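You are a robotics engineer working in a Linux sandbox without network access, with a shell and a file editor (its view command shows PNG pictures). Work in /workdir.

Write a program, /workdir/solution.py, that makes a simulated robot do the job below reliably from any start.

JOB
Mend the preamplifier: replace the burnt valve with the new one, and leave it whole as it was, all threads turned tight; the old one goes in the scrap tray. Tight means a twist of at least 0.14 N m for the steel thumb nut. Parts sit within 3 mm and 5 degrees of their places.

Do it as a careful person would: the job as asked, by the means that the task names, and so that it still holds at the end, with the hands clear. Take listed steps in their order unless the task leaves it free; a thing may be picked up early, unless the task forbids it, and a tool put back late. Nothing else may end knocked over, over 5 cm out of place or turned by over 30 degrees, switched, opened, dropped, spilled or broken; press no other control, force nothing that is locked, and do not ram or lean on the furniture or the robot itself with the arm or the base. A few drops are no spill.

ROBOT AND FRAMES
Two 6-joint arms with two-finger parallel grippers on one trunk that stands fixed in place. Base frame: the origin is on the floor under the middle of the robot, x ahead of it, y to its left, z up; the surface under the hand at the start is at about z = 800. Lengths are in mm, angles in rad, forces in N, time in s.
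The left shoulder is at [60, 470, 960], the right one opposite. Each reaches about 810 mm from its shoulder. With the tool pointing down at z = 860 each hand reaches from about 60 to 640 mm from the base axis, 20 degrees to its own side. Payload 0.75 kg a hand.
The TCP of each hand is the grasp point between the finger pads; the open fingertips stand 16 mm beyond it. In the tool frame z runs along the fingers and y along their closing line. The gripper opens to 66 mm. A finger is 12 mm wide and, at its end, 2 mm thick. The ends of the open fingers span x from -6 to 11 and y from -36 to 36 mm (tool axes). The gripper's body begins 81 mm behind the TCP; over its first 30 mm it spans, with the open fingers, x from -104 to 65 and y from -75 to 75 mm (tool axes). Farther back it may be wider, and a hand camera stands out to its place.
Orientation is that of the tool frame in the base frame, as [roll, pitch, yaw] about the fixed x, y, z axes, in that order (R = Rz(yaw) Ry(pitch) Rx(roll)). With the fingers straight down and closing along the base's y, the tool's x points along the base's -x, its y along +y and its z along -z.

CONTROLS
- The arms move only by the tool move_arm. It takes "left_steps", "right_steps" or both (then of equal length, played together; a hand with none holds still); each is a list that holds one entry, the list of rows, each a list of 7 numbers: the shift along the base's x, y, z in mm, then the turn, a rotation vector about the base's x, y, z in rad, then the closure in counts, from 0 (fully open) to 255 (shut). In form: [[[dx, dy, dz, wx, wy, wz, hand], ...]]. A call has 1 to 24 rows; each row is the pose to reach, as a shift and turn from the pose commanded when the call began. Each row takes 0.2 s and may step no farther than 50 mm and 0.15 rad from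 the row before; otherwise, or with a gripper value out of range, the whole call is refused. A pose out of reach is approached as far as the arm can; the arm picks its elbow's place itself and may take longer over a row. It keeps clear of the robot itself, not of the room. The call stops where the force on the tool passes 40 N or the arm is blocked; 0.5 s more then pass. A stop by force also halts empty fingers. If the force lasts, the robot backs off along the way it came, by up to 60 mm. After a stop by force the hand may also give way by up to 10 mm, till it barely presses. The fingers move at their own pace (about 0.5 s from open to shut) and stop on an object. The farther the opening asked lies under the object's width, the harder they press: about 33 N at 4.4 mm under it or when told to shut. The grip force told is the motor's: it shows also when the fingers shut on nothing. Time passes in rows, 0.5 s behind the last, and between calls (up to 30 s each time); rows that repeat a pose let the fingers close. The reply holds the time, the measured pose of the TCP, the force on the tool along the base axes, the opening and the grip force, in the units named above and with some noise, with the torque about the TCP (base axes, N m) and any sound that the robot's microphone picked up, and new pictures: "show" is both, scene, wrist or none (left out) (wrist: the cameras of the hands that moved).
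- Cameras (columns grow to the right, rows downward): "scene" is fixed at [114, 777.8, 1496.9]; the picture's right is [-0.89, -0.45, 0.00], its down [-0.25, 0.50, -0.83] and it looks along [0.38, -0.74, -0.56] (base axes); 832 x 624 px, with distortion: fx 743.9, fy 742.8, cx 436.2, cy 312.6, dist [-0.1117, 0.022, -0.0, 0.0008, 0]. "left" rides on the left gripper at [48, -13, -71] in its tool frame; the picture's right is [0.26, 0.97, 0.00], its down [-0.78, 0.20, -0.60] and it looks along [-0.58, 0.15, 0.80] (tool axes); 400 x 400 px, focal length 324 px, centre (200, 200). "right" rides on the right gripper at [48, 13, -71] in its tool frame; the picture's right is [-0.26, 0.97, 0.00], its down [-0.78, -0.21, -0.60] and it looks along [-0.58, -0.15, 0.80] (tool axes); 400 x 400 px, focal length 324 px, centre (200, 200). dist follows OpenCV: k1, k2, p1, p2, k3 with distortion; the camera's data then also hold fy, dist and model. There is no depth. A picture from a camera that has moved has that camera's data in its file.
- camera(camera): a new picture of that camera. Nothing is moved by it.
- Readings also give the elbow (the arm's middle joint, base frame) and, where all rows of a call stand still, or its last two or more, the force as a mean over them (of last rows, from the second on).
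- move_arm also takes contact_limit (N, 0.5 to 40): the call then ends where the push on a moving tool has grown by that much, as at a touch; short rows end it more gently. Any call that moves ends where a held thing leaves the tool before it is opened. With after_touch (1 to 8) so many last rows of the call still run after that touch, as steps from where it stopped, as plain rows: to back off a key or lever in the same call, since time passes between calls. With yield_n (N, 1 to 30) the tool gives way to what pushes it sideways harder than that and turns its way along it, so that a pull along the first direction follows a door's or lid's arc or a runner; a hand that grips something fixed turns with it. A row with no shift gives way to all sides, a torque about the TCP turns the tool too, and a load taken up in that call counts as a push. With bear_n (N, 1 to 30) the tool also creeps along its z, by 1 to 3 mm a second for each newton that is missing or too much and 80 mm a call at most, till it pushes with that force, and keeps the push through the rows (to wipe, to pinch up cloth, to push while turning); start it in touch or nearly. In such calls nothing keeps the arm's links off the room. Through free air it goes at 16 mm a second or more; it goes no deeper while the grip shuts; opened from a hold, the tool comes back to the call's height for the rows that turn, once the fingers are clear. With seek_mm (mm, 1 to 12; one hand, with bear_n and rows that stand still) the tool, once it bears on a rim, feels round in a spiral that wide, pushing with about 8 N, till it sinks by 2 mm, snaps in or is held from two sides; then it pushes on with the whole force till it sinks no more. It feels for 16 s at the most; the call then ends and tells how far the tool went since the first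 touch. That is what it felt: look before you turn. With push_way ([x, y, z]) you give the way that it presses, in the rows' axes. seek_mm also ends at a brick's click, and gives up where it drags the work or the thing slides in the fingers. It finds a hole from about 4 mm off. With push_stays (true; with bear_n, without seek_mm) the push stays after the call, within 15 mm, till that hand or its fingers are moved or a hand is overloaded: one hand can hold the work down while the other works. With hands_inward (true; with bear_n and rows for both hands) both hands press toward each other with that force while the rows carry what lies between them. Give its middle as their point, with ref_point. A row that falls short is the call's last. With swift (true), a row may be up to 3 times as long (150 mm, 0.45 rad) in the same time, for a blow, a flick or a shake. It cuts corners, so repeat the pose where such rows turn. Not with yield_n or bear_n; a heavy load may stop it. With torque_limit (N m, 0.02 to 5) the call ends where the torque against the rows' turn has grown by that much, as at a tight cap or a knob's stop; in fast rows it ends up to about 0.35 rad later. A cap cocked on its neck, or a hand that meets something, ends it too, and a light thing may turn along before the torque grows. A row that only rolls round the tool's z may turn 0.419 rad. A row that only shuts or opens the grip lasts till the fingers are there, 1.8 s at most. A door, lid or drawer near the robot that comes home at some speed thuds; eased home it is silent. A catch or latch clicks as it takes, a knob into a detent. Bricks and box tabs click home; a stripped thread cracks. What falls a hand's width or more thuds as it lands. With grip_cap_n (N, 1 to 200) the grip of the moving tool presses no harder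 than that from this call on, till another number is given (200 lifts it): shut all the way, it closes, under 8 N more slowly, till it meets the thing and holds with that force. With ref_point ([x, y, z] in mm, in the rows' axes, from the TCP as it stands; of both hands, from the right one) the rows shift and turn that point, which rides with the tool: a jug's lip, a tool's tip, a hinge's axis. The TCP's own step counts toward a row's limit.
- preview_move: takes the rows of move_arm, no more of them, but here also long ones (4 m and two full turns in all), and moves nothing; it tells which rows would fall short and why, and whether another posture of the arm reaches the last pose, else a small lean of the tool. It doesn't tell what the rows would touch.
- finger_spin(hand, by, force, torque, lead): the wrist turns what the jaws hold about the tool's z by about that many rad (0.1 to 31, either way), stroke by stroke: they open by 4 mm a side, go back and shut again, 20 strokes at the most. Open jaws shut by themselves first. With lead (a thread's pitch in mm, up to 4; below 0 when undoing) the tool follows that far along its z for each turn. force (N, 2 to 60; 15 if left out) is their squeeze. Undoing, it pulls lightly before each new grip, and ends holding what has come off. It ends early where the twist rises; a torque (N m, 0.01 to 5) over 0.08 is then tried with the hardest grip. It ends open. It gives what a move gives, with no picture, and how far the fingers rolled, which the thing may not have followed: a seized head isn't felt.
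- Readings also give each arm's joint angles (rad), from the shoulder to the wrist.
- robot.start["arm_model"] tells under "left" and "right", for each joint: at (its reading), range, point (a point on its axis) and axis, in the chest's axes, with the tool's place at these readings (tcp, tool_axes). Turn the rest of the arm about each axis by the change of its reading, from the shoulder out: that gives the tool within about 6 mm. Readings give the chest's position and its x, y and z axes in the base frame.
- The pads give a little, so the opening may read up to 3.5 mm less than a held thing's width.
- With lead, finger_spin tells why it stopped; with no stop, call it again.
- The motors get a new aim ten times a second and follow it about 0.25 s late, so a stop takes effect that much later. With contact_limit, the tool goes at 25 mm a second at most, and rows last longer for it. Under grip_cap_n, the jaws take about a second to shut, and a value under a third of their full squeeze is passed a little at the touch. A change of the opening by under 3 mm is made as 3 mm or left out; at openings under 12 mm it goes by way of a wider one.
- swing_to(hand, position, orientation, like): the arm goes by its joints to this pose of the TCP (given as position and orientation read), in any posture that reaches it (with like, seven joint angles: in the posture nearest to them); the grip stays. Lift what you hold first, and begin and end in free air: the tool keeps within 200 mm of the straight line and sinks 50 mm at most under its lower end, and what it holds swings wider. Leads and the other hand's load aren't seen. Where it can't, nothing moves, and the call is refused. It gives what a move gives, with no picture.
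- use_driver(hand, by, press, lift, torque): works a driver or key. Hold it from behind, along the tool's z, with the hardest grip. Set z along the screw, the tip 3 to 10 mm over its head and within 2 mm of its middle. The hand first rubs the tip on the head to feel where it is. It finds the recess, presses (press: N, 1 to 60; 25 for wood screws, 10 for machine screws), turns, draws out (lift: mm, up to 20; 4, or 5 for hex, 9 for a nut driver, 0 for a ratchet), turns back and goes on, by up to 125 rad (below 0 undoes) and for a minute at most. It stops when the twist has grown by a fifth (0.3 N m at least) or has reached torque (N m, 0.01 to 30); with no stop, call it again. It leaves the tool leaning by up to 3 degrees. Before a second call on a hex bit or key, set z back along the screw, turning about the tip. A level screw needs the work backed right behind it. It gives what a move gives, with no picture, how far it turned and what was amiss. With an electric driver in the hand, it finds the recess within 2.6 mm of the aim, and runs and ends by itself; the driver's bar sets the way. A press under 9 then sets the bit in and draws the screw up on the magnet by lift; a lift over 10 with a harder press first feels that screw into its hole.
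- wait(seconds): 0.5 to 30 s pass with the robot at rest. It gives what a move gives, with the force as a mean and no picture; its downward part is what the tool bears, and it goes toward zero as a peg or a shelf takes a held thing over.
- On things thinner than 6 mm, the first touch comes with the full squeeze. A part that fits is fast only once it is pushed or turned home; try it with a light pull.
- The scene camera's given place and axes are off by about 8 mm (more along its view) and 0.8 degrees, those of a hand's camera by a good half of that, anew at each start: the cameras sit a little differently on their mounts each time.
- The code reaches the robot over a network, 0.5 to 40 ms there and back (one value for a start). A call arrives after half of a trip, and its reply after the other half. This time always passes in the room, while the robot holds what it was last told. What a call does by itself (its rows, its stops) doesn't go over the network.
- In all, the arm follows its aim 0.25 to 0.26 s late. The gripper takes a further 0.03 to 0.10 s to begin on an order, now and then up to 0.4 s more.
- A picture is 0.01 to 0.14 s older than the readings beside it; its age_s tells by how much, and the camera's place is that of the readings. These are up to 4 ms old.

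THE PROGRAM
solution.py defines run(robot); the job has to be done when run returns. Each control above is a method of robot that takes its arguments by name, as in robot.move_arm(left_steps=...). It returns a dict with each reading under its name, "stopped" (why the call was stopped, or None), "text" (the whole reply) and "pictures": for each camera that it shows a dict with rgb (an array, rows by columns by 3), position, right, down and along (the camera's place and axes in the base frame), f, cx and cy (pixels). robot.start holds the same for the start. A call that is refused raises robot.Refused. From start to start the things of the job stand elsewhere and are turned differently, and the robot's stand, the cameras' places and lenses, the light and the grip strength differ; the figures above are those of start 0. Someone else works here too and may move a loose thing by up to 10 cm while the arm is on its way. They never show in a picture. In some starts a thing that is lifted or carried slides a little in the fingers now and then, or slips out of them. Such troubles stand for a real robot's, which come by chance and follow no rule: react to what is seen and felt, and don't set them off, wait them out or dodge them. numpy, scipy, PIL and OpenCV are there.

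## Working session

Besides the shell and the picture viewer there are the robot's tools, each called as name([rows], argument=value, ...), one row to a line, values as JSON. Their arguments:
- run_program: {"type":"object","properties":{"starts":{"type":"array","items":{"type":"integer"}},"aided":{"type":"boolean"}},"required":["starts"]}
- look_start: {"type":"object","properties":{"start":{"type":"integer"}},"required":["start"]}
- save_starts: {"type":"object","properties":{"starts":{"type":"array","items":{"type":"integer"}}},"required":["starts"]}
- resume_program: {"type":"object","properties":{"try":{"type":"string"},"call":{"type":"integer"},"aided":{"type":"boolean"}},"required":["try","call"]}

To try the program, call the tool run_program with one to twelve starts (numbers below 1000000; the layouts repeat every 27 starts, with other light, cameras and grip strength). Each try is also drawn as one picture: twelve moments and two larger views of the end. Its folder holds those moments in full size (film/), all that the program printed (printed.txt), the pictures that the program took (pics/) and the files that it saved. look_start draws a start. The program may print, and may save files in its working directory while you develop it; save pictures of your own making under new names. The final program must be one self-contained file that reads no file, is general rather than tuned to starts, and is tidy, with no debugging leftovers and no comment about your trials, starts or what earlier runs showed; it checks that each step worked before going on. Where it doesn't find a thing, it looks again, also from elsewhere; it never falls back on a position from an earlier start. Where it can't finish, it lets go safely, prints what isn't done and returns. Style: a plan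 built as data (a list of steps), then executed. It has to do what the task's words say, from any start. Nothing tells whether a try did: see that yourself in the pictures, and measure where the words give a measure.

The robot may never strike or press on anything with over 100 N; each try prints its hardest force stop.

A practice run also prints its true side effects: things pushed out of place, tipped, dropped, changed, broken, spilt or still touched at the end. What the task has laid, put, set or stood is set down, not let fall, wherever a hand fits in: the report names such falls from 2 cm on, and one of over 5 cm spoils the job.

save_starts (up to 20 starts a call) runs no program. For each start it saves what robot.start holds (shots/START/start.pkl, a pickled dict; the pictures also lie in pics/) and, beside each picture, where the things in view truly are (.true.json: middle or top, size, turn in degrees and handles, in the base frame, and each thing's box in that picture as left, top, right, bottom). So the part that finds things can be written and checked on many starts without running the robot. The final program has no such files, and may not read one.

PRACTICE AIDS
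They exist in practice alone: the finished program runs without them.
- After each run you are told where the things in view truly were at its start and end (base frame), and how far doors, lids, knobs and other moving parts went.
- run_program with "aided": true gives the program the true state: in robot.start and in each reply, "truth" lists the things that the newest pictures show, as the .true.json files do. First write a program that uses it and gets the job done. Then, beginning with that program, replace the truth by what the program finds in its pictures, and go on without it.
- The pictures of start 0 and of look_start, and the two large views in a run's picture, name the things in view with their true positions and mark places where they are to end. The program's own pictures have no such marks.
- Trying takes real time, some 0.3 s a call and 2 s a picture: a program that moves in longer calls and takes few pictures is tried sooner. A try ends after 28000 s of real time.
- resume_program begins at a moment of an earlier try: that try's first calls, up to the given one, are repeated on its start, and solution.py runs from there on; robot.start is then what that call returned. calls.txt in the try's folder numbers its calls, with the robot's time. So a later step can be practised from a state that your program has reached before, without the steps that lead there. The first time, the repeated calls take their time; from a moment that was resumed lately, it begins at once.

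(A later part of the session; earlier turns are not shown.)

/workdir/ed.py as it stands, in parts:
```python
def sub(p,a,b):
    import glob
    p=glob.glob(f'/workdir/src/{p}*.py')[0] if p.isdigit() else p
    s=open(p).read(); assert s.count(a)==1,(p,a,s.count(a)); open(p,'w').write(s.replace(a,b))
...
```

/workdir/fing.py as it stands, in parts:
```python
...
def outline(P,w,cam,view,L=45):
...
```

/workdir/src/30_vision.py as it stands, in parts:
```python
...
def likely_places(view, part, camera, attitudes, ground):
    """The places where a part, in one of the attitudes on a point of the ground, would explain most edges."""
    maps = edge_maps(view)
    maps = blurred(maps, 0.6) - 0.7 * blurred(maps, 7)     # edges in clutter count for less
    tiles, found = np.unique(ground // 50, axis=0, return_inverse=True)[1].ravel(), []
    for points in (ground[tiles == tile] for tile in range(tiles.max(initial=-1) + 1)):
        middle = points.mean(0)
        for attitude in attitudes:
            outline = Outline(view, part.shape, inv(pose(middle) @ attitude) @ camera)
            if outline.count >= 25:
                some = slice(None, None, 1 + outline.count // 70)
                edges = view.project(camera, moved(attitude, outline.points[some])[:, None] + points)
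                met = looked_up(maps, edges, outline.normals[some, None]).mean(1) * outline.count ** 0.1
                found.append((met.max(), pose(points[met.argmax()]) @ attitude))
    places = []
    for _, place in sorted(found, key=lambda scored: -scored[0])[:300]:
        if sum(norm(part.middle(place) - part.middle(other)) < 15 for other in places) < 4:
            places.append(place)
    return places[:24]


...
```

```bash
cd /workdir; sed -n 1,380p src/50_job.py
```

```text
# ---------------------------------------------------------------- the job

TILTS = np.array([0, 2, 4, 6, 8, 10, 13, 16, 20, 25]) * DEG
LAY_TILT = 42 * DEG
# Where parts can be put aside on the board, the best places first; both hands reach the relay spots.
RELAY_SPOTS = [(-95, -110), (-95, -145), (-98, -45), (-98, -10)]
LEFT_SPOTS = [(-62, 185), (-62, 315), (62, 185), (62, 315), (-62, 250), (-105, 220), (-105, 280), (-105, 150)]
SPOTS = {
    "thread": [*LEFT_SPOTS, *RELAY_SPOTS, (20, -220)],
    "plug": [(-95, 50), (-95, 110), *LEFT_SPOTS, *RELAY_SPOTS, (20, -220)],
    "rest": [(5, 250), (35, 250), (-30, 250), (65, 250), (-100, 250), (-105, 20)],
}
# Offsets to try on a seat; wider across the pads, where a part can slide, than along their closing line.
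SEARCH = [np.sqrt(k) * np.array([0.95 * np.cos(2.4 * k), 0.5 * np.sin(2.4 * k)]) for k in range(18)]
THREAD, LEAD = 4.8, 0.8 / (2 * np.pi)   # a nut's travel, and its rise per rad
TIGHT = 0.28    # N m as read; the reading may be 0.1 too high


def holding(kind, tilt=0.0):
    """A part's pose in the tool frame when it stands upright and the hand is tilted."""
    return PINCH @ DOWNWARD @ pose(rotation=turned((0, tilt, 0))) @ upright(z=-kind.pinch)


def spins(kind, place):
    """The same place, with a round part spun in each way that leaves its y axis about level."""
    if not kind.round:
        return [place]
    if np.sin(lean_of(place)) < 0.1:
        return [place @ upright(yaw=yaw) for yaw in YAWS]
    level = upright(*place[:3, 3], heading(place[:, 2])) @ pose(rotation=turned((0, lean_of(place), 0)))
    return [level @ upright(yaw=(half + roll) * DEG) for half in (0, 180) for roll in (0, -11, 11, -22, 22)]


def attitudes(part):
    """The ways in which a part can lie on a level surface; the guard keeps its left end."""
    if not part.kind.round:
        return [part.resting(0, 0, 0, heading(part.place[:, 0]) + turn) for turn in np.arange(-90, 90, 3) * DEG]
    lying = [part.resting(0, 0, 0, yaw, np.pi / 2) for yaw in np.arange(0, 360, 10) * DEG]
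    return [part.resting(0, 0, 0), part.resting(0, 0, 0, 0, np.pi), *lying]


class Job:
    def __init__(self, robot):
        self.left, self.right = self.arms = [Arm(robot, "left"), Arm(robot, "right")]
        self.things = things_of_the_job()
        self.busy = list(self.arms)     # arms that are not at rest
        self.tries = 0                  # of the present step; later ones vary their choices

    # Keeping clear.

    def obstacles(self, besides=None):
        return [thing for thing in self.things.values()
                if thing is not besides and thing.state in ("mounted", "placed", "loose")]

    def gaps(self, points, besides=None):
        """How near each point is to each solid."""
        return np.hstack([thing.shape.gaps(moved(inv(thing.place), points)) for thing in self.obstacles(besides)])

    def best_pose(self, arm, thing, places, hold):
        """Of these places for the thing, the one with most room for the hand, and how cramped that is."""
        hand, choices = hand_points(thing.kind.opening), [(None, np.inf)]
        for place in places:
            tool = place @ inv(hold)
            if lean_of(tool) > 120 * DEG and arm.reaches(raised(tool, thing.kind.draw / 2)):
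                gaps = self.gaps(moved(tool, hand), thing).min(0)
                if gaps.min() > 1:
                    body = self.gaps(moved(tool, hand[hand[:, 2] < -50]), thing).min()
                    cramped = (np.maximum(14 - np.r_[gaps, body], 0) ** 2).sum()
                    twisted = (arm.joints_for(tool) ** 2) @ (0, 0, 0, 20, 0, 8) + 500 * tool[2, 1] ** 2
                    choices.append((place, cramped + twisted + 20 * self.tries * RANDOM.random()))
        return min(choices, key=lambda choice: choice[1])

    def best_turn(self, arm, thing, place, hold):
        """The place, turned as suits the hand; None if no turn does. Threads need the wrist mid-range."""
        if thing.kind.fixing == "thread" and thing.is_near_seat(place):
            return self.best_pose(arm, thing, [upright(*place[:3, 3], arm.bearing(place[:3, 3]))], hold)[0]
        return self.best_pose(arm, thing, spins(thing.kind, place), hold)[0]

    def choose_grip(self, thing, places, arms=None):
        """An arm and a hold that serve at all these places, the hand as upright as can be."""
        for tilt, arm in product(TILTS, arms or self.arms):
            hold = holding(thing.kind, tilt)
            if all(self.best_turn(arm, thing, place, hold) is not None for place in places):
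                return arm, hold
        return None, None

    def parking(self, arm, thing, hold, spots=None):
        """A free place on the board for a part held so, as upright as the hand can set it, and its cost."""
        kind, choices = thing.kind, [(None, np.inf)]
        yaws, leans = (YAWS, (0, 8, -8, 90, -90, 180)) if kind.round else ([heading(thing.seat[:, 0])], [0])
        for lean, (rank, spot) in product(leans, enumerate(spots or SPOTS[kind.fixing])):
            attitude, penalty = thing.resting(0, 0, 0, 0, lean * DEG), 40 * rank + 0.5 * lean ** 2
            if penalty + 100 < min(cost for _, cost in choices) and lean_of(attitude @ inv(hold)) > 120 * DEG:
                places = [upright(*spot, BOARD, yaw) @ attitude for yaw in yaws]
                footprint = np.c_[thing.points(places[0])[:, :2], np.full(len(thing.points()), BOARD)]
                if self.gaps(footprint, self.things["bench"]).min() > 20:
                    place, cramped = self.best_pose(arm, thing, places, hold)
                    choices.append((place, cramped + penalty))
        return min(choices, key=lambda choice: choice[1])

    def travel(self, arm, goal, opening=None):
        """Go to the goal with the other arm at rest; a part is carried over the amplifier as little as can be."""
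        for other in self.busy:
            if other is not arm:
                self.rest(other)
        self.busy = [arm]
        if arm.held:
            x, side = arm.held.kind.porch
            near, far = sorted((tool @ arm.hold for tool in (arm.tool(), goal)), key=arm.held.off_seat)
            porch = pose((x, np.clip(far[1, 3], -side, side), near[2, 3]), near[:3, :3])
            if arm.held.off_seat(near) < 20 < arm.held.off_seat(far):
                self.cross(arm, porch @ inv(arm.hold))
        self.cross(arm, goal, opening)

    def cross(self, arm, goal, opening=None):
        """Up, across and down to the goal, no higher than it takes to clear everything."""
        start, points = arm.tool(), hand_points(66)
        if norm(between(goal, start)[:2]) < 8 and norm(between(goal, start)[3:]) < 0.2:
            return arm.go(goal, opening)
        if arm.held:
            points = np.vstack([points, arm.held.points(arm.hold)])
        for height in np.arange(min(start[2, 3], goal[2, 3], 1130), 1140, 12):
            over = [raised(tool, max(height - tool[2, 3], 0)) for tool in (start, goal)]
            path = arm.line(*over)
            if all(self.gaps(moved(arm.tool(joints), points)).min() > 20 for joints in path):
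                break
        if height > start[2, 3] + 3:
            up = arm.line(start, over[0])
            path = up + up[-1:] + path
        if height > goal[2, 3] + 3:
            path = path + path[-1:] + arm.line(over[1], goal)
        return arm.follow(path, opening)

    def rest(self, arm):
        self.cross(arm, arm.base @ upright(300, 440 * arm.sign, 1130) @ DOWNWARD)

    # Finding things.

    def assembly(self):
        shape = Shape()
        for thing in self.things.values():
            if thing.state in ("mounted", "placed"):
                shape.include(thing.shape, thing.place)
        return shape

    def viewpoint(self, arm, target, distance, yaw):
        """A pose, clear of everything, that shows the target in a part of the picture that the hand leaves free."""
        while True:
            in_view = moved(arm.mount, distance * np.array((-0.34, -0.35, 1) if arm.held else (0, -0.3, 1)))
            tool = arm.within_reach(upright(*target, yaw) @ DOWNWARD @ pose(-in_view), np.array(target, float))
            if distance > 330 or self.gaps(moved(tool, hand_points(66))).min() > 20:
                return tool
            distance += 10

    def needed(self):
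        """The share of the amplifier's edges that a view must show; a stray guard may hide many."""
        return SURE - max(0.03 * self.tries, 0.16 * (self.things["guard"].state in ("lost", "fallen")))

    def look(self, arm, wide=False, strict=True):
        """Take a picture and correct the arm by what it shows of the amplifier."""
        view = arm.picture()
        fingers = view.hidden.copy()
        if arm.held:
            view.hide(arm.mount, arm.held.points(arm.hold), 8)
        shape = self.assembly()
        in_view = Outline(view, shape, arm.camera()).count
        if (wide or in_view > 60) and not arm.sight(view, shape, self.needed(), wide):
            if strict and (wide or in_view > 200):
                arm.loosen(4, 1.5 * DEG)
                if not arm.sight(view, shape, self.needed(), wide=True):
                    raise Mishap("the amplifier is not where it was")
        view.hidden = fingers
        return view

    def find_amplifier(self, arm):
        """Search from high up, at one station after another, until the amplifier is recognised."""
        for station in (None, (280, 200), (280, 0), (380, 300), (380, 100), (200, 350)):
            if station:
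                arm.go(arm.base @ upright(*station, 1130) @ DOWNWARD)
            view = arm.picture()
            for place in blue_patches(view, inv(arm.base) @ arm.camera()):
                before, arm.base = arm.base, inv(place)
                if arm.sight(view, self.assembly(), self.needed(), wide=True):
                    return
                arm.base = before
        raise Mishap("the amplifier is nowhere to be seen")

    def survey(self, arm):
        """See anew where the amplifier is; if it has moved, the loose things have stayed behind."""
        self.travel(arm, self.viewpoint(arm, (10, 40 * min(arm.sign, 0), 880), 260, arm.bearing(np.zeros(3)) / 3))
        before = arm.base
        arm.loosen(3, DEG)
        try:
            self.look(arm, wide=True)
        except Mishap:
            arm.loosen(15, 3 * DEG)
            self.find_amplifier(arm)
        shift = arm.base @ inv(before)
        for thing in self.things.values():
            if thing.state in ("loose", "lost", "fallen"):
                thing.place = upright(*moved(shift, (0, 0, BOARD))[:2], 0, heading(shift[:, 0])) @ thing.place
        for other in self.arms:
            if other is not arm:
                other.base = shift @ other.base
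                other.loosen(1.5, 0.5 * DEG)

    def find_tray(self, arm):
        tray = self.things.get("tray")
        targets = [tuple(tray.place[:2, 3])] if tray else []
        targets += [(0, -230), (-60, -300), (80, -220), (0, -380), (-80, -150)]
        for _ in range(8):
            target = (*targets.pop(0), BOARD + 20)
            self.travel(arm, self.viewpoint(arm, target, 300, arm.bearing(target) / 2))
            place, whole = red_tray(self.look(arm), arm.camera())
            if whole:
                self.things["tray"] = Thing("tray", tray_shape(), place)
                return self.things["tray"]
            if place is not None and norm(place[:2, 3] - target[:2]) > 20:
                targets.insert(0, tuple(place[:2, 3]))
            if not targets:
                break
        raise Mishap("the scrap tray is nowhere to be seen")

    def spot(self, arm, view, thing):
        """Correct a part's place by the view; a part that is not seen about there is lost."""
        tilt = (3 if thing.state == "fallen" else 0.1) * DEG
        fit = fit_part(view, thing, arm.camera(), thing.place, 24, tilt=tilt)
        if fit.support < 0.35:
            thing.state = "lost"
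            raise Mishap(f"the {thing.name} is not where it was")
        thing.place = fit.frame

    def level(self, points):
        """The height of the uppermost surface at each point."""
        return np.max([thing.place[2, 3] + thing.shape.tops(moved(inv(thing.place), points))
                       for thing in self.obstacles()], 0)

    def ground(self, part):
        """Points of the surfaces round a part's last place on which it could have come to rest."""
        xs, ys = np.arange(-160, 135, 2.5), np.arange(-300, 300, 2.5) + part.place[1, 3]
        points = np.array(list(product(xs, ys, [0])))
        points[:, 2] = self.level(points)
        in_tray = (np.abs(moved(inv(self.things["tray"].place), points)[:, :2]) < (55, 42)).all(1)
        points = points[(points[:, 2] >= TABLE - 5) & (moved(inv(self.left.base), points)[:, 0] > 230) & ~in_tray]
        return points[self.gaps(points + (0, 0, 14), self.things["holder"]).min(1) > 5]

    def in_sight(self, view, camera, points):
        """Which points the view shows, with nothing known in front of them."""
        shown = view.shows(view.project(camera, points), 12)
        for thing in self.obstacles():
            local = inv(thing.place)
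            shown[shown] = ~thing.shape.hides(moved(local, points[shown]), moved(local, camera[:3, 3]), -3.5)
        return shown

    def look_at(self, target, distance, turn):
        """A view of the target, by the arm that is nearer to it, the hand turned so far from its bearing."""
        arm = min(self.arms, key=lambda arm: norm(moved(arm.base, arm.shoulder) - target) - 40 * (arm in self.busy))
        self.travel(arm, self.viewpoint(arm, target, distance, arm.bearing(target) + turn), 66)
        return self.look(arm, strict=False), arm.camera()

    def found(self, part, place):
        """Note where a part lies; if that is about square on a surface, it is exactly so."""
        square = part.settled(place, self.level(part.middle(place)[None])[0])
        is_square = norm(part.middle(square) - part.middle(place)) < 4 and norm(square[:3, 2] - place[:3, 2]) < 0.1
        part.place = square if is_square else place
        part.state = "placed" if part.is_near_seat(place) else "fallen"

    def confirm(self, part, place):
        """Look closely from three sides; True if the part is there, either way up."""
        fits, shots = [Fit(place), Fit(part.flipped(place))][:1 + part.kind.round], []
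        for turn in np.array([0, -100, 100, -50, 50, 150]) * DEG:
            middle = part.middle(fits[0].frame)
            view, camera = self.look_at(middle, 150 if part.kind.round else 250, turn)
            if part.is_near_seat(place) or self.in_sight(view, camera, middle[None] + (0, 0, 6))[0]:
                shots.append((view, camera))
                fits = sorted((fit_jointly(shots, part, fit.frame) for fit in fits), key=lambda fit: -fit.least)
                if fits[0].least < 0.25 or len(shots) == 3:
                    break
        if len(shots) > 1 and fits[0].least > (0.38 if part.kind.round else 0.55):
            self.found(part, fits[0].frame)
        return part.state != "lost"

    def find_tumbled(self, guard):
        """Look from three sides for the guard, which may hang on a stud or lean on something."""
        around = guard.place[:2, 3] + RANDOM.normal(size=2) * 10 * self.tries
        shots = [self.look_at(np.array([*around, 880]), 290, turn * DEG) for turn in (0, 70, -70)]
        fits = [fit_jointly(shots, guard, place) for place in tumbled_places(shots, guard, around)[:4]]
        fit = max(fits, key=lambda fit: fit.least)
        return fit.least > 0.4 and self.confirm(guard, fit.frame)

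    def search(self, part):
        """Look for a lost part where it is most likely to be, then further afield and from other sides."""
        last, ground = part.middle(part.place), self.ground(part)
        if not part.kind.round and self.find_tumbled(part):
            return
        if part.kind.round and part.off_seat(part.place) < 50 and self.confirm(part, raised(part.seat, 4)):
            return
        chance, ruled_out = np.exp(-norm(ground[:, :2] - last[:2], axis=1) / 60), []
        targets = RANDOM.choice(ground[:, :2], 300)
        around = np.array([norm(ground[:, :2] - target, axis=1) < 65 for target in targets])
        for turn in np.tile((0, 90, -90), 5) * DEG:
            best = np.argmax(around @ chance)
            view, camera = self.look_at(np.array([*targets[best], 850]), 220 if part.kind.round else 310, turn)
            shown = self.in_sight(view, camera, ground + (0, 0, 14))
            chance *= np.where(shown, 0.1, 1) * np.where(around[best], 0.6, 1)
            places = likely_places(view, part, camera, attitudes(part), ground[shown])
            fits = [fit_part(view, part, camera, place, 4, tilt=4 * DEG) for place in places]
            for fit in sorted(fits, key=lambda fit: -fit.least * fit.count ** 0.25)[:6]:
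                middle = part.middle(fit.frame)
                if fit.least > 0.36 and all(norm(middle - other) > 8 for other in ruled_out):
                    if self.confirm(part, fit.frame):
                        return
                    ruled_out.append(middle)
        raise Mishap(f"the {part.name} is nowhere to be seen")

    def check_hold(self, arm, view):
        """See that the held thing is still there, and whether it has slid between the fingers."""
        thing = arm.held
        if not arm.grips(thing):
            raise Mishap(f"the {thing.name} is no longer in the hand")
        pinch = upright(z=thing.kind.pinch)
        view.hidden[:] = 0      # the thing stands in front of the fingers
        fit = fit_slide(view, Shape().include(thing.shape, inv(pinch)), arm.mount, arm.hold @ pinch)
        if fit.support > 0.42:
            arm.hold = fit.frame @ inv(pinch)

    # Handling.

    def take(self, arm, thing, hold):
        """Come round the thing with open fingers, looking twice on the way."""
        kind = thing.kind
        planned = thing.place = self.best_turn(arm, thing, thing.place, hold)

        def grip_pose(back=0):
            return thing.place @ inv(hold) @ pose((0, 0, -back))

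        clear = 23 - thing.points(hold)[:, 2].min()
        for back, opening in ((clear + 35, 66), (clear, kind.opening)):
            self.travel(arm, grip_pose(back), opening)
            view = self.look(arm)
            if thing.state != "mounted":
                self.spot(arm, view, thing)
        if norm(between(thing.place, planned)[:3]) > 15:
            raise Mishap(f"the {thing.name} has been moved")
        arm.trim(grip_pose(clear), tolerance=1.2, tries=2)
        arm.go(grip_pose(3))
        arm.trim(grip_pose(), tolerance=0.5 if kind.fixing == "plug" else 0.7,
                 yaw_tolerance=(3 if kind.round else 0.5) * DEG)
        arm.relax()

    def shut(self, arm, thing):
        """Grip the thing, and note how it lies in the hand."""
        arm.grip(0)
        if not arm.grips(thing):
            raise Mishap(f"the fingers missed the {thing.name}")
        hold = inv(arm.tool()) @ thing.place
        x, _, z = moved(hold, (0, 0, thing.kind.pinch))     # the pads centre it and set it square
        swing = turned((0, -np.arctan2(hold[0, 2], -hold[2, 2]), 0))
        arm.hold = pose((x, 0, z), swing) @ DOWNWARD @ upright(z=-thing.kind.pinch)

    def lift(self, arm, thing):
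        arm.held, thing.state = thing, "held"
        now = arm.tool() @ arm.hold
        arm.go(raised(arm.tool(), max(thing.place[2, 3] + thing.kind.draw + 10 - now[2, 3], 10)))
        if not arm.grips(thing):
            raise Mishap(f"the {thing.name} did not come along")

    def release(self, arm, thing, place, state):
        """Open the fingers without a jerk and rise clear of the thing."""
        arm.relax()
        arm.grip(thing.kind.opening)
        arm.held, thing.place, thing.state = None, place, state
        arm.go(raised(arm.tool(), thing.points(place)[:, 2].max() + 20 - (arm.tool() @ PINCH)[2, 3]))

    def set_down(self, arm, thing, spots=None):
        """Put the held part aside on the board, and see that it stays there."""
        place, _ = self.parking(arm, thing, arm.hold, spots)
        if place is None:
            raise Mishap(f"there is no room for the {thing.name}")
        self.travel(arm, raised(place, 16) @ inv(arm.hold))
```

```bash
cd /workdir; sed -n 381,740p src/50_job.py
```

```text
        self.check_hold(arm, self.look(arm))
        arm.go(raised(place, 5) @ inv(arm.hold))
        arm.trim(raised(place, 4) @ inv(arm.hold), arm.hold, tolerance=1, tries=2)
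        arm.go(raised(place, -3) @ inv(arm.hold))
        place = thing.settled(arm.tool() @ arm.hold, BOARD)
        self.release(arm, thing, place, "fallen" if lean_of(place) > 1 else "loose")
        self.spot(arm, self.look(arm), thing)

    def stand_up(self, thing):
        """Pick a part up however it lies, and set it down as far upright as the hand can turn it."""
        lean, choices = lean_of(thing.place) * thing.kind.round, []
        tilts = (0, 15, -15, 30, -30, 37, -37, 44, -44, 49, -49)
        askew = [pose(), pose((0, 0, 3))]     # the best grip, and some that need less room or reach
        askew += [] if thing.kind.round else [about(PINCH[:3, 3], (roll * DEG, 0, 0)) for roll in (-20, 20)]
        for arm, way, tilt, (rank, change) in product(self.arms, (1, -1), tilts, enumerate(askew)):
            hold = change @ holding(thing.kind, way * lean + tilt * DEG)
            place, cramped = self.best_pose(arm, thing, spins(thing.kind, thing.place), hold)
            if place is not None:
                parked = self.parking(arm, thing, holding(thing.kind, way * lean + tilt * DEG))[1]
                cost = cramped + 0.02 * tilt ** 2 + 100 * rank + parked
                choices.append((cost, arm, hold))
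        cost, arm, hold = min(choices, key=lambda choice: choice[0], default=(np.inf, None, None))
        if cost == np.inf:
            raise Mishap(f"no hand can get at the {thing.name}")
        self.remove(arm, thing, hold)
        self.set_down(arm, thing)

    @staticmethod
    def swing_of(hold):
        """Half a stroke on a nut; a hand that has to lean makes shorter ones."""
        return np.pi / 2 if (inv(PINCH) @ hold)[2, 2] < -np.cos(5 * DEG) else np.pi / 3

    def regrip(self, arm, nut, hold, angle, with_look):
        """Open, turn the wrist to that angle and centre the pads on the nut."""
        stopped = arm.roll(angle - arm.sign * arm.joints[5], NUT.opening)
        if stopped:
            raise Mishap(stopped)
        if with_look:
            arm.loosen(0.7, 0.2 * DEG)
            self.look(arm)
        square = upright(*nut.place[:3, 3], arm.bearing(nut.place[:3, 3])) @ inv(hold)
        goal = square @ PINCH @ upright(yaw=-angle) @ inv(PINCH)
        arm.trim(goal, tolerance=1.1, yaw_tolerance=1, tries=6)
        if norm(between(goal @ PINCH, arm.tool() @ PINCH)[:3]) > 3.5:
            raise Mishap(f"the fingers do not get round the {nut.name}")

    def work_nut(self, arm, nut, angle, **options):
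        """Grip the nut and turn it; returns whether it resists being screwed on."""
        before = arm.joints[5]
        stopped = arm.roll(angle, 0, arm.slack_aim() + arm.pulling(-3), **options)  # else the pads climb
        if stopped and "torque" not in stopped:
            raise Mishap(stopped)
        if not arm.grips(nut):
            raise Mishap(f"the fingers lost the {nut.name}")
        rise = nut.place[2, 3] - nut.seat[2, 3] + arm.sign * (arm.joints[5] - before) * LEAD
        nut.place = raised(nut.seat, np.clip(rise, 0, THREAD))
        return bool(stopped) or arm.twist() > 0.2

    def unscrew(self, arm, nut, hold):
        """Stroke by stroke, until a light pull lifts the nut off its stud."""
        swing = self.swing_of(hold)
        for stroke in range(int(12 * np.pi / swing)):
            if nut.place[2, 3] > nut.seat[2, 3] + THREAD - 0.1 or nut.state == "placed" and not stroke:
                self.shut(arm, nut)
                if self.comes_up(arm):
                    return
            self.regrip(arm, nut, hold, -swing, stroke % 4 == 2)
            self.work_nut(arm, nut, 2 * swing, torque_limit=0.3)
        raise Mishap(f"the {nut.name} does not come off")

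    def comes_up(self, arm):
        """Whether what is gripped follows a light pull."""
        slack, height = arm.slack_aim(), arm.tool()[2, 3]
        for force in range(8, 20, 2):
            arm.pull(slack, force)
            if arm.lifting() > 9.5:
                break
            if arm.tool()[2, 3] > height + 7:
                return True
        arm.pull(slack, 0)
        return False

    def unplug(self, arm, thing):
        """Pull straight up, harder and harder, until the part comes out of its socket."""
        slack, height = arm.slack_aim(), arm.tool()[2, 3]
        for force in range(8, 44, 2):
            arm.pull(slack, force)
            if arm.heard("pop") or arm.tool()[2, 3] > height + 8 and arm.lifting() < 9:
                return
        arm.pull(slack, 0)
        raise Mishap(f"the {thing.name} does not come out")

    def remove(self, arm, thing, hold):
        """Take a part off the amplifier, or a loose one off the board."""
        fixing = thing.kind.fixing if thing.state in ("mounted", "placed") else None
        self.take(arm, thing, hold)
        if fixing == "thread":
            self.unscrew(arm, thing, hold)
        else:
            self.shut(arm, thing)
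        if fixing == "plug":
            self.unplug(arm, thing)
        for other in self.arms if fixing else ():
            other.loosen(1, 0.4 * DEG)
        self.lift(arm, thing)

    def hover(self, arm, thing):
        """Bring the held part just over the mouth of its seat; returns the seat, turned to suit the hand."""
        kind, seat = thing.kind, self.best_turn(arm, thing, thing.seat, arm.hold)
        if seat is None:
            raise Mishap(f"the {thing.name} sits badly in the hand")
        for rise in (30, 14):
            self.travel(arm, raised(seat, kind.draw + rise) @ inv(arm.hold))
            self.check_hold(arm, self.look(arm))
        if kind.draw > kind.mouth + 10:
            arm.trim(raised(seat, kind.draw + 8) @ inv(arm.hold), arm.hold)
        arm.go(raised(seat, kind.mouth + 7) @ inv(arm.hold))
        return seat

    def touch(self, arm, thing, mouth):
        """Set the held part down there with a light push; returns how far above it it rests."""
        arm.trim(mouth @ inv(arm.hold), arm.hold, 0.55, 4, (3 if thing.kind.round else 0.3) * DEG, 6)
        arm.land(self.height_over(arm, mouth) + 2)
        for _ in range(3):
            height = self.height_over(arm, mouth)
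            arm.pull(arm.slack_aim(), -9)
            if self.height_over(arm, mouth) > height - 1.5:
                break
        return self.height_over(arm, mouth)

    def enter(self, arm, thing):
        """Touch down on the seat, further and further from its middle, until the part sinks in."""
        kind, mouth = thing.kind, raised(self.hover(arm, thing), thing.kind.mouth)
        if kind.rim:    # the camera tells distance poorly, so feel how high the rim is
            error = self.touch(arm, thing, mouth @ pose((0, kind.rim, 0)))
            if abs(error) > 8:
                raise Mishap(f"the {thing.name} does not meet its seat")
            arm.hold = inv(arm.tool()) @ raised(arm.tool() @ arm.hold, -error)
            arm.go(raised(mouth @ pose((0, kind.rim, 0)), 6) @ inv(arm.hold))
        for x, y in SEARCH:
            if self.touch(arm, thing, mouth @ pose((x, y, 0))) < -kind.sink:
                return
            arm.go(raised(mouth @ pose((x, y, 0)), 6) @ inv(arm.hold))
        raise Mishap(f"the {thing.name} does not go onto its seat")

    @staticmethod
    def height_over(arm, place):
        return (arm.tool() @ arm.hold)[2, 3] - place[2, 3]

    def push_home(self, arm, forces, travel):
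        """Push straight down, harder and harder; True once a snap is heard."""
        slack, height = arm.slack_aim(), arm.tool()[2, 3]
        for force in forces:
            if arm.heard("snap") or arm.tool()[2, 3] < height - travel:
                break
            arm.pull(slack, -force)
        return arm.heard("snap")

    def press_on_top(self, thing):
        """Press a part home with the fingertips; they bear more that way than the pads' friction does."""
        arm, hold = self.choose_grip(thing, [thing.place])
        place = self.best_turn(arm, thing, thing.place, hold)
        touch = raised(place, thing.kind.crown - thing.kind.pinch + 7) @ inv(hold)
        self.travel(arm, raised(touch, 25), 0.63 * thing.kind.width)
        self.look(arm)
        arm.go(raised(touch, 8))
        arm.trim(touch, above=4)
        arm.land(arm.tool()[2, 3] - touch[2, 3] + 2)
        snapped = self.push_home(arm, range(10, 40, 3), 10)
        arm.relax()
        arm.go(raised(touch, 30))
        return snapped

    def settle(self, arm, thing, height):
        """Let a part down on its studs, to that height over its seat."""
        for _ in range(4):
            if self.height_over(arm, thing.seat) > height + 1:
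                arm.pull(arm.slack_aim(), -9)
        if self.height_over(arm, thing.seat) > height + 2.5:
            raise Mishap(f"the {thing.name} catches on the way down")

    def screw_down(self, arm, nut, hold):
        """Run the nut down stroke by stroke, slowly near its seat, and tighten it where it resists."""
        swing = self.swing_of(hold)
        for stroke in range(int(12 * np.pi / swing)):
            self.regrip(arm, nut, hold, swing, stroke % 4 == 2)
            if nut.place[2, 3] > nut.seat[2, 3] + 1:
                resists = self.work_nut(arm, nut, -2 * swing, torque_limit=0.14)
            else:
                resists = any(self.work_nut(arm, nut, -swing, pace=0.08, torque_limit=0.14) for _ in range(2))
            if resists and self.tighten(arm, nut, hold):
                return
        raise Mishap(f"the {nut.name} does not run down its thread")

    def tighten(self, arm, nut, hold):
        """Take a fresh grip and turn by small steps; True once the nut resists enough, twice in a row."""
        self.regrip(arm, nut, hold, 0, True)
        arm.move([arm.slack_aim() + arm.pulling(-3)], 0)
        twists = [0]
        while abs(arm.joints[5]) < 0.7 and arm.grips(nut) and len(twists) < 60:
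            arm.roll(-COMPLIANCE[5] * np.clip(TIGHT + 0.06 - twists[-1], 0.02, 0.3), 0)
            twists.append(arm.twist())
            if min(twists[-2:]) > TIGHT:
                return True
        return False

    # The steps of the plan. Each starts from the state that things are in, so it can be repeated.

    def find_work(self, amplifier):
        for arm in self.arms:
            arm.fit_mount()
        self.right.go(self.right.base @ upright(300, -440, 1130) @ DOWNWARD)
        self.busy = [self.left]
        self.find_amplifier(self.left)
        for distance, yaw in ((270, 10), (210, -70), (200, 60)):
            self.travel(self.left, self.viewpoint(self.left, (10, 0, 880), distance, yaw * DEG))
            self.look(self.left, wide=True)
        self.right.base = self.left.base
        self.things["stand"] = Thing("stand", stand_shape(), self.left.base)
        for distance, yaw in ((300, 20), (240, 80)):
            self.travel(self.right, self.viewpoint(self.right, (0, -50, 880), distance, yaw * DEG))
            self.look(self.right, wide=True)
        self.find_tray(self.right)

    def fetch(self, thing, goals, arms=None):
        """Have the part in a hand that can also take it to the goals; returns that arm."""
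        for _ in range(8):
            arm = next((arm for arm in self.arms if arm.held is thing), None)
            if arm:
                if (arm in (arms or self.arms) and lean_of(arm.hold) > 145 * DEG
                        and all(self.best_turn(arm, thing, goal, arm.hold) is not None for goal in goals)):
                    return arm
                self.set_down(arm, thing, RELAY_SPOTS if arms else None)
            elif thing.state == "lost":
                self.search(thing)
            elif thing.kind.round and lean_of(thing.place) > 10 * DEG:
                self.stand_up(thing)
            else:
                helpers = [self.left] if arms and thing.state == "mounted" else []
                arm, hold = self.choose_grip(thing, [thing.place, *goals], arms and arms + helpers)
                if arm is None:
                    arm, hold = self.choose_grip(thing, [thing.place])
                if arm is None:
                    self.stand_up(thing)
                else:
                    self.remove(arm, thing, hold)
        raise Mishap(f"the {thing.name} cannot be got into a fit hand")

    def take_off(self, part):
        if part.state != "loose":
            self.set_down(self.fetch(part, []), part)

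    def tray_is_filled(self):
        self.find_tray(self.right)
        return share_covered(self.look(self.right), self.right.camera(), self.things["tray"]) > 0.07

    def scrap(self, valve):
        if valve.state not in ("lost", "scrapped") or not self.tray_is_filled():
            valve.state = "lost" if valve.state == "scrapped" else valve.state
            arm = self.fetch(valve, [], [self.right])
            x, y = self.find_tray(arm).place[:2, 3]
            places = [valve.resting(x, y, BOARD + 9, yaw, lean) for yaw in YAWS for lean in (-LAY_TILT, LAY_TILT)]
            place, _ = self.best_pose(arm, valve, places, arm.hold)
            if place is None:
                raise Mishap("the hand has no room over the tray")
            self.travel(arm, raised(place, 35) @ inv(arm.hold))
            arm.go(place @ inv(arm.hold))
            self.release(arm, valve, place, "scrapped")
            if not self.tray_is_filled():
                raise Mishap(f"the {valve.name} is not in the tray")
        valve.state = "scrapped"

    def put_on(self, part):
        if part.state != "mounted":
            {"plug": self.plug_in, "rest": self.lay_on, "thread": self.screw_on}[part.kind.fixing](part)
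        for arm in self.arms:
            arm.loosen(1, 0.4 * DEG)

    def plug_in(self, part):
        arm = self.fetch(part, [part.seat])
        self.enter(arm, part)
        snapped = self.push_home(arm, range(10, 24, 2), self.height_over(arm, part.seat) + 2)
        self.release(arm, part, part.seat, "mounted" if snapped else "placed")
        if not snapped and not self.press_on_top(part):
            raise Mishap(f"the {part.name} does not snap in")
        part.state = "mounted"

    def lay_on(self, part):
        arm = self.fetch(part, [part.seat])
        self.enter(arm, part)
        self.settle(arm, part, 0)
        self.release(arm, part, part.seat, "mounted")

    def screw_on(self, nut):
        if nut.state == "placed":
            arm, hold = self.choose_grip(nut, [nut.place])
            self.take(arm, nut, hold)
        else:
            arm = self.fetch(nut, [nut.seat])
            self.enter(arm, nut)
            self.settle(arm, nut, THREAD)
            hold, arm.held, nut.place, nut.state = arm.hold, None, raised(nut.seat, THREAD), "placed"
            self.work_nut(arm, nut, -self.swing_of(hold))
        self.screw_down(arm, nut, hold)
        self.release(arm, nut, nut.seat, "mounted")

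    def inspect(self, amplifier):
        self.travel(self.left, self.viewpoint(self.left, (0, 0, 900), 230, 0))
        self.look(self.left)
        self.rest(self.left)

    # When something goes wrong.

    def back_off(self, arm):
        """Let go of anything that is not being carried, and rise clear of the work."""
        arm.relax()
        if arm.held and not arm.grips(arm.held):
            arm.held.place, arm.held.state, arm.held = arm.tool() @ arm.hold, "lost", None
        if not arm.held:
            arm.grip(min(max(arm.opening, arm.width + 12), 66))
        arm.go(raised(arm.tool(), np.clip(1030 - arm.tool()[2, 3], 0, 80)))

    def attempt(self, action, name):
        """Carry out one step of the plan, beginning it anew after a mishap."""
        for self.tries in range(ATTEMPTS):
            try:
                if self.tries and "tray" in self.things:
                    self.back_off(self.busy[0])
                    self.survey(self.busy[0])
                getattr(self, action)(self.things[name])
                return True
            except Mishap as mishap:
                print(f"{action} {name}: {mishap}")
        return False

    def give_up(self):
        """Set down whatever is carried and get the hands clear."""
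        for arm in self.busy:
            try:
                self.back_off(arm)
                if arm.held:
                    self.set_down(arm, arm.held)
                self.rest(arm)
            except Mishap as mishap:
                print(f"Could not tidy up: {mishap}")


def run(robot):
    job = Job(robot)
    for index, (action, name) in enumerate(PLAN):
        if not job.attempt(action, name):
            job.give_up()
            print("Not done:", ", ".join(f"{action} {name}" for action, name in PLAN[index:]))
            return
    print("The preamplifier is mended.")
```

```bash
cd /workdir; cat devrun.py; cat dev_solution.py res.sh fz.sh fuzz.py ed.py build.sh; cat solution.py
```

```text
"""Dev harness: traces the job, saves overlays and per-step states."""
import sys,pickle,os,time,traceback
import numpy as np,cv2
import mend as M
np.set_printoptions(precision=1,suppress=True,linewidth=220)
def six(d): return np.round(d*[1,1,1,57.3,57.3,57.3],1)
class Proxy:
    def __init__(s,robot,n=0): s._r=robot; s.n=n; s.start=robot.start; s.Refused=robot.Refused; s.last=robot.start; s.truth={}; s.pics=0; s.drop=None
    def __getattr__(s,k):
        f=getattr(s._r,k)
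        def g(**kw):
            dropped=False
            if s.drop and k=='move_arm':
                key=next(n for n in kw if n.endswith('_steps')); rows=[list(r) for r in kw[key][0]]; kw[key]=[rows]
                if s.drop[0]<len(rows):
                    del rows[s.drop[0]+2:]
                    for row in rows[s.drop[0]:]: row[6]=float(s.drop[1])
                    rows+=[rows[-1]]*min(2,24-len(rows)); dropped=True; s.drop=None
                else: s.drop[0]-=len(rows)
            s.n+=1; r=f(**kw)
            if dropped: r['stopped']='DEV DROP'; JOB.busy[0].opening=66*(1-rows[-1][6]/255)
            s.last={**s.last,**{k:v for k,v in r.items() if k!='pictures' or v}}
            if 'truth' in r and r.get('pictures'): s.truth=r['truth']
            for l in r['text'].split('\n'):
                if l.startswith(('heard','stopped')): log('   !',l[:170])
            return r
        return g
LOG=open('trace.txt','w'); P=None; JOB=None; LAST=[]
def log(*a):
    print(f"{P.n if P else 0:4d} {P.last['time_s'] if P else 0:5.0f}",*a,file=LOG,flush=True)
def overlay(view,shape,cam,tag):
    im=cv2.resize((255*(np.clip(np.exp(view.tone)-25,0,255)[...,::-1]/255.)**.65).astype(np.uint8),None,fx=2,fy=2,interpolation=cv2.INTER_CUBIC)
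    o=M.Outline(view,shape,cam)
    if o.count:
        off,w=o.offsets(2)
        for p,d,ww in zip(o.pixels,off,w): cv2.circle(im,tuple(np.round(p*32-8).astype(int)),16,(0,255,0) if ww>0 and abs(d)<1 else (0,0,255),-1,cv2.LINE_AA,4)
    os.makedirs('ov',exist_ok=True); cv2.imwrite(f'ov/{P.n:04d}_{tag}.jpg',im,[1,85])
def tr(name):
    """True pose of the named thing relative to the chassis' socket (aided runs)."""
    T=P.truth if isinstance(P.truth,list) else P.truth.get('things',[])
    key={'left nut':'steel thumb nut','right nut':'steel thumb nut','guard':'valve guard','can':'screening can','tray':'scrap tray'}.get(name,name)
    return [(t['centre'],t['yaw'],t['tilt']) for t in T if t['name']==key and 'centre' in t]
def held_error(arm):
    """True middle of the held thing less its estimate, in the amplifier's frame; and its true tilt."""
    T=tr(arm.held.name); C=tr('tall valve')
    if not T: return None
    if len(C)==2: ORIGIN[:]=[M.upright(*np.mean([c[0][:2] for c in C],0),0,np.radians(C[0][1]+90))]
    if not ORIGIN: return None
    k=arm.held.kind; est=M.moved(arm.tool()@arm.hold,(0,0,{14:7,17:8,60:30,53:26.5}[k.height]))
    t=min(T,key=lambda t:M.norm(M.moved(M.inv(ORIGIN[0]),t[0])-est)); return M.moved(M.inv(ORIGIN[0]),t[0])-est,t[2]
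ORIGIN=[]; DROPS=[]
def true_mid(part):
    C=tr('tall valve')
    if len(C)==2: ORIGIN[:]=[M.upright(*np.mean([c[0][:2] for c in C],0),0,np.radians(C[0][1]+90))]
    return [(M.moved(M.inv(ORIGIN[0]),t[0]).round().tolist(),t[2]) for t in tr(part.name)] if ORIGIN else None
def keep(view,part,cam,ext,**more):
    arm=JOB.busy[0]
    pickle.dump(dict(n=P.n,cam=cam,name=part.name,pic=P.last['pictures'][arm.side],hidden=np.packbits(view.hidden),true=true_mid(part),**more),open(f'ov/{P.n:04d}.{ext}','wb'))
def wrap(cls,name,after):
    f=getattr(cls,name)
    def g(*a,**k):
        pre=after(None,a,k,True); r=f(*a,**k); after(r,a,k,False,pre); return r
    setattr(cls,name,g)
def hooks():
    def sight(r,a,k,first,pre=None):
        if first: return a[0].tool()
        r=LAST[0]; log('  sight',a[0].side,round(r.support,2),r.count,six(M.between(a[0].tool(),pre)),'at',a[0].tool()[:3,3]); overlay(a[1],a[2],r.frame,'amp')
        pickle.dump(dict(n=P.n,side=a[0].side,cam=a[0].camera(),fit=r,hidden=np.packbits(a[1].hidden),pic=P.last['pictures'][a[0].side],mounted=[t.name for t in JOB.things.values() if t.state=='mounted']),open(f'ov/{P.n:04d}.amp','wb'))
    wrap(M.Arm,'sight',sight)
    def camera(r,a,k,first,pre=None):
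        if not first: LAST[:]=[r]
    wrap(M,'fit_camera',camera)
    def slide(r,a,k,first,pre=None):
        if first: return
        arm=JOB.busy[0]; foot=M.upright(z=-arm.held.kind.pinch)
        log('  slide',f'{r.support:.2f} {six(M.between(M.inv(a[3])@r.frame@foot,foot))}','err',held_error(arm)); overlay(a[0],a[1],M.inv(r.frame)@a[2],'slide')
        pickle.dump(dict(n=P.n,mount=a[2],guess=a[3],name=arm.held.name,width=float(arm.width),pic=P.last['pictures'][arm.side],hidden=np.packbits(a[0].hidden),truth=P.truth,tool=arm.tool()),open(f'ov/{P.n:04d}.slide','wb'))
    wrap(M,'fit_slide',slide)
    def thing(r,a,k,first,pre=None):
        if first: return
        if a[4]!=24: return
        d=M.between(r.frame,a[3]); log('  thing',round(r.support,2),r.count,six(d),'mid',a[1].middle(r.frame),'lean',round(M.lean_of(r.frame)*57.3),true_mid(a[1]) if a[1].state in ('lost','fallen') else '')
        overlay(a[0],a[1].shape,M.inv(r.frame)@a[2],'thing'+('B' if os.path.exists(f'ov/{P.n:04d}_thing.jpg') else ''))
        keep(a[0],a[1],a[2],'pkl' if not os.path.exists(f'ov/{P.n:04d}.pkl') else 'pklB',guess=a[3],frame=r.frame)
    wrap(M,'fit_part',thing)
    def joint(r,a,k,first,pre=None):
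        if first: return
        log('  joint',len(a[0]),round(r.least,2),'mid',a[1].middle(r.frame),'z',np.round(r.frame[:3,2],2).tolist(),true_mid(a[1]))
        if not os.path.exists(f'ov/{P.n:04d}.joint'): keep(a[0][-1][0],a[1],a[0][-1][1],'joint',guess=a[2],frame=r.frame,k=len(a[0]))
    wrap(M,'fit_jointly',joint)
    def likely(r,a,k,first,pre=None):
        if first: return time.time()
        log('  likely',round(time.time()-pre,1),[(a[1].middle(p).round().tolist(),round(M.lean_of(p)*57.3)) for p in r[:1]],true_mid(a[1])); keep(a[0],a[1],a[2],'search',things=JOB.things)
    wrap(M,'likely_places',likely)
    def covered(r,a,k,first,pre=None):
        if not first: log('  covered',round(r,3))
    wrap(M,'share_covered',covered)
    follow0=M.Arm.follow
    def dropping(arm,path,opening=None):
        if arm.held and len(path)>8 and DROPS and DROPS[0][0]==arm.held.name and JOB.step>=DROPS[0][1] and M.norm(M.between(arm.tool(path[-1]),arm.tool())[:2])>60:
            P.drop=[max(1,int(DROPS.pop(0)[2]*len(path))),255*max(0,1-(arm.width+12)/66)]
        return follow0(arm,path,opening)
    M.Arm.follow=dropping
    def trim(r,a,k,first,pre=None):
        pt=a[2] if len(a)>2 else M.PINCH; e=six(M.between(a[0].tool()@pt,a[1]@pt))
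        if first: return e,P.n
        if P.n>pre[1] and k.get('yaw_tolerance')!=1: log('  trim',pre[0],'->',e,P.n-pre[1],r)
    wrap(M.Arm,'trim',trim)
    def follow(r,a,k,first,pre=None):
        if first: return a[0].aim.copy(),a[0].joints.copy()
        arm=a[0]; pickle.dump(dict(n=P.n,side=arm.side,path=np.array(a[1]),aim0=pre[0],q0=pre[1],aim=arm.aim,q=arm.joints,load=arm.load(),held=arm.held and arm.held.name),open('follow.pkl','ab'))
    wrap(M.Arm,'follow',follow)
    def send(r,a,k,first,pre=None):
        if first: return a[0].aim.copy(),a[0].joints.copy()
        arm=a[0]; pickle.dump(dict(n=P.n,side=arm.side,aims=np.array(a[1]),aim0=pre[0],q0=pre[1],aim=arm.aim,q=arm.joints,load=arm.load(),stop=r,width=float(arm.width),t=P.last['time_s']),open('send.pkl','ab'))
    wrap(M.Arm,'send',send)
    def pull(r,a,k,first,pre=None):
        if not first: log('  pull',a[2],(a[0].tool()@M.PINCH)[:3,3],a[0].force,a[0].width,'lifting',round(a[0].lifting(),1))
    wrap(M.Arm,'pull',pull)
    def roll(r,a,k,first,pre=None):
        if not first and a[2]==0: log('  roll',round(a[1],3),'STOP' if r else '',k.get('pace',''),(a[0].tool()@M.PINCH)[:3,3],a[0].force,'twist',round(a[0].twist(),2),a[0].width,'q6',round(a[0].joints[5],3))
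    wrap(M.Arm,'roll',roll)
    def land(r,a,k,first,pre=None):
        if not first: log('  land',round(a[1],1),six(M.between(a[0].tool()@a[0].hold,a[0].held.seat))[:3] if a[0].held else '',a[0].force)
    wrap(M.Arm,'land',land)
    def touch(r,a,k,first,pre=None):
        if not first: log('  touch',round(r,1),six(M.between(M.inv(a[3])@a[1].tool()@a[1].hold,np.eye(4))),'seat',(a[1].tool()@a[1].hold)[:2,3]-a[2].seat[:2,3])
    wrap(M.Job,'touch',touch)
    def mount(r,a,k,first,pre=None):
        if first: return a[0].mount
        log('  mount',six(M.between(a[0].mount,pre)))
    wrap(M.Arm,'fit_mount',mount)
    for n in 'take shut lift release set_down unscrew unplug hover enter settle screw_down tighten'.split():
        def step(r,a,k,first,pre=None,n=n):
            arm,t=a[1],a[2]
            if not first: log(' ',n,t.name,arm.side,'pinch',(arm.tool()@M.PINCH)[:3,3],'yaw',round(M.heading(-arm.tool()[:,0])*57.3),'tilt',round(np.degrees(np.arccos(-(arm.tool()@M.PINCH)[2,2]))),arm.force,arm.width,tr(t.name) if n in('set_down','take') else '')
        wrap(M.Job,n,step)
    def tray(r,a,k,first,pre=None):
        if not first: log('  tray',r[1],None if r[0] is None else (r[0][:3,3],round(M.heading(r[0][:,0])*57.3)),tr('tray'))
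    wrap(M,'red_tray',tray)
    init=M.Mishap.__init__
    def mishap(s,*a): init(s,*a); log('MISHAP',*a)
    M.Mishap.__init__=mishap
def save(job,index):
    for a in job.arms: a.robot=None
    keep=[a.reply for a in job.arms]
    for a in job.arms: a.reply={'text':'','stopped':None}
    pickle.dump((P.n,index,job),open(f'state_{index}.pkl','wb'))
    for a,k in zip(job.arms,keep): a.robot=P; a.reply=k
def run(robot,resume=None,until=99,script=None,attempts=3,drops=()):
    global P,JOB
    hooks(); index=0; DROPS[:]=drops
    if resume:
        n,index,job=pickle.load(open(f'/workdir/runs/{resume[0]}/state_{resume[1]}.pkl','rb')); P=Proxy(robot,n)
        for a in job.arms:
            a.robot=P
            if not hasattr(a,'extra_sag'): a.extra_sag,a.aim_doubt,a.friction=np.zeros(6),M.spread([1]*3,[.003]*3,[0.003]*6),np.full((2,6),.85)
        for t in job.things.values():
            if t.kind: t.kind=M.things_of_the_job()[t.name].kind; t.shape=t.kind.shape
        job.things['amplifier'].shape=M.chassis_shape(); job.tries=0; job.things.setdefault('stand',M.Thing('stand',M.stand_shape(),job.left.base)); job.things['bench'].shape=M.bench_shape()
    else: P=Proxy(robot); job=M.Job(P)
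    JOB=job; M.ATTEMPTS=attempts; t0=time.time()
    try:
        if script: script(job); index=until=-1
        for i in range(index,min(until,len(M.PLAN))):
            job.step=i; save(job,i); log('STEP',i,*M.PLAN[i])
            if not job.attempt(*M.PLAN[i]):
                print('NOT DONE',M.PLAN[i]); job.give_up(); break
        else: save(job,99); print('DONE')
    except Exception: print(traceback.format_exc()[-200:]); log(traceback.format_exc())
    print('calls',P.n,'time',P.last['time_s'],'real',round(time.time()-t0))
import sys; sys.path.insert(0,'/workdir')
def run(robot):
    import devrun
    devrun.run(robot,attempts=2)
#!/bin/bash
# usage: res.sh run step [until] ; prints the call to resume at
cd /workdir; ./build.sh
cat > solution.py <<F
import sys; sys.path.insert(0,'/workdir')
def run(robot):
    import devrun
    devrun.run(robot,resume=('$1',$2),until=${3:-99},attempts=${4:-3})
F
grep "STEP $2 " runs/$1/trace.txt
#!/bin/bash
# usage: fz.sh run step "names" seed
cd /workdir; ./build.sh
cat > solution.py <<G
import sys; sys.path.insert(0,'/workdir')
def run(robot):
    import devrun,fuzz
    devrun.run(robot,resume=('$1',$2),attempts=${5:-2},script=fuzz.make($3,$4))
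G
grep "STEP $2 " runs/$1/trace.txt
import numpy as np, mend as M, devrun as D
def make(names,seed,rows_from=((2,26),(2,20))):
    def script(job):
        rng=np.random.default_rng(seed); job.step=0; dead=set()
        for name in names:
            if name in dead: continue
            part=job.things[name]; D.log('TRIAL',name); n0=D.P.n; out=rng.random()<.5
            try:
                arm=job.fetch(part,[part.seat]); seat=job.best_turn(arm,part,part.seat,arm.hold); hover=M.raised(seat,part.kind.draw+10)@M.inv(arm.hold)
                drop=[int(rng.integers(*rows_from[out])),255*max(0,1-(arm.width+12)/66)]; rows=drop[0]
                if not out: D.P.drop=drop
                job.travel(arm,hover)
                if out: D.P.drop=drop
                job.set_down(arm,part)
            except M.Mishap: pass
            if D.P.drop or part.state=='loose': D.P.drop=None; print(name,'no drop'); continue
            job.back_off(job.busy[0]); job.survey(job.busy[0]); at=part.middle(part.place).round(); true=D.true_mid(part)
            ok=job.attempt('take_off',name); msg=f"{name} {'out' if out else 'in'} {rows} lost at {at} true {true} {'OK' if ok else 'FAILED'} {D.P.n-n0}"; print(msg); D.log('RESULT',msg)
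            if not ok: dead.add(name); job.back_off(job.busy[0]); part.state='lost'
    return script
def sub(p,a,b):
    import glob
    p=glob.glob(f'/workdir/src/{p}*.py')[0] if p.isdigit() else p
    s=open(p).read(); assert s.count(a)==1,(p,a,s.count(a)); open(p,'w').write(s.replace(a,b))
def block(p,start,end,new):
    """Replace from the line holding `start` up to (not including) `end`."""
    import glob
    p=glob.glob(f'/workdir/src/{p}*.py')[0]; s=open(p).read(); assert s.count(start)==1,(start,s.count(start))
    i=s.index(start); j=s.index(end,i+len(start)) if end else len(s); open(p,'w').write(s[:i]+new+s[j:])
#!/bin/bash
cd /workdir && cat src/[0-9]*.py > mend.py && python3 -m py_compile mend.py
import sys; sys.path.insert(0,'/workdir')
def run(robot):
    import devrun,fuzz
    devrun.run(robot,resume=('045_start9',8),attempts=2,script=fuzz.make(['guard']*7,5,((12,24),(6,14))))
```

```bash
cd /workdir; python3 - <<'E'
from ed import *
sub('30','outline.normals[some, None]).mean(1) * outline.count ** 0.1','outline.normals[some, None]).mean(0) * outline.count ** 0.1')
E
./build.sh; cat t77.py; grep -n -E "joint|TRIAL|RESULT|MISHAP|likely" runs/053_start9/trace.txt | cut -c1-220 | tail -50
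```

```text
import pickle,glob,sys,time,numpy as np
import mend as M
from mend import *
np.set_printoptions(precision=1,suppress=True,linewidth=200)
def get(f):
    d=pickle.load(open(f,'rb')); v=View(d['pic']); v.hidden=np.unpackbits(d['hidden'])[:160000].reshape(400,400).copy()
    T=things_of_the_job(); th=d['things']
    for t in th.values():
        if t.name in T: t.shape=T[t.name].shape; t.kind=T[t.name].kind
    job=Job.__new__(Job); job.things=th; job.left=type('A',(),dict(base=th['stand'].place))
    return d,v,job,th[d['name']]
if __name__=='__main__':
  for f in sorted(sum([glob.glob(f'runs/{r}*/ov/*.search') for r in sys.argv[1:]],[])):
    d,v,job,p=get(f); g=job.ground(p); sh=job.in_sight(v,d["cam"],g+(0,0,14))
    pl=likely_places(v,p,d['cam'],attitudes(p),g[sh])
    fits=[fit_part(v,p,d['cam'],q,4,tilt=4*DEG) for q in pl]
    true=np.array([t[0] for t in d['true']]) if d['true'] else np.zeros((1,3))
    ok=[norm(true-p.middle(x.frame),axis=1).min()<7 for x in fits]
    vis=job.in_sight(v,d['cam'],true+(0,0,6)).any()
    b=lambda L,k: (round(max([k(x) for x in L],default=0),2))
    T=[x for x,o in zip(fits,ok) if o]; F=[x for x,o in zip(fits,ok) if not o]
    print(f[5:8],f[-11:-7],p.name,'vis' if vis else '---','true',b(T,lambda x:x.support),b(T,lambda x:x.least),'false',b(F,lambda x:x.support),b(F,lambda x:x.least))
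1: 357   530 TRIAL guard
12: 370   549 MISHAP DEV DROP
16: 383   576   joint 3 0.78 mid [  2.7 248.8 822.3] z [0.01, -0.0, 1.0] [([3.0, 248.0, 823.0], 0)]
17: 383   576   joint 3 0.77 mid [  2.7 248.8 822.3] z [0.02, -0.0, 1.0] [([3.0, 248.0, 823.0], 0)]
18: 383   576   joint 3 0.78 mid [  2.7 248.8 822.3] z [0.01, -0.0, 1.0] [([3.0, 248.0, 823.0], 0)]
19: 383   576   joint 3 0.77 mid [  2.7 248.8 822.3] z [0.02, -0.0, 1.0] [([3.0, 248.0, 823.0], 0)]
20: 385   586   joint 1 0.83 mid [  2.5 248.5 822.9] z [0.05, -0.0, 1.0] [([3.0, 248.0, 823.0], 0)]
22: 387   592   joint 2 0.84 mid [  2.4 248.6 822.8] z [0.03, -0.0, 1.0] [([3.0, 248.0, 823.0], 0)]
23: 390   602   joint 3 0.8 mid [  2.5 248.6 822.6] z [0.03, -0.0, 1.0] [([3.0, 248.0, 823.0], 0)]
39: 410   629 RESULT guard in 12 lost at [  4. 236. 992.] true [([3.0, 248.0, 823.0], 0)] OK 53
40: 410   629 TRIAL guard
50: 422   645 MISHAP DEV DROP
55: 434   667   joint 3 0.61 mid [  1.8  83.9 932.1] z [0.07, -0.17, 0.98] [([2.0, 84.0, 933.0], 11)]
56: 434   667   joint 3 0.65 mid [  1.8  84.  932.1] z [0.07, -0.17, 0.98] [([2.0, 84.0, 933.0], 11)]
57: 434   667   joint 3 0.65 mid [  1.8  84.  932.1] z [0.07, -0.17, 0.98] [([2.0, 84.0, 933.0], 11)]
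58: 434   667   joint 3 0.61 mid [  1.8  83.9 932.1] z [0.07, -0.17, 0.98] [([2.0, 84.0, 933.0], 11)]
71:    ok=job.attempt('take_off',name); msg=f"{name} {'out' if out else 'in'} {rows} lost at {at} true {true} {'OK' if ok else 'FAILED'} {D.P.n-n0}"; print(msg); D.log('RESULT',msg)
82:    places = likely_places(view, part, camera, attitudes(part), ground[shown])
86:  File "/workdir/mend.py", line 673, in likely_places
```

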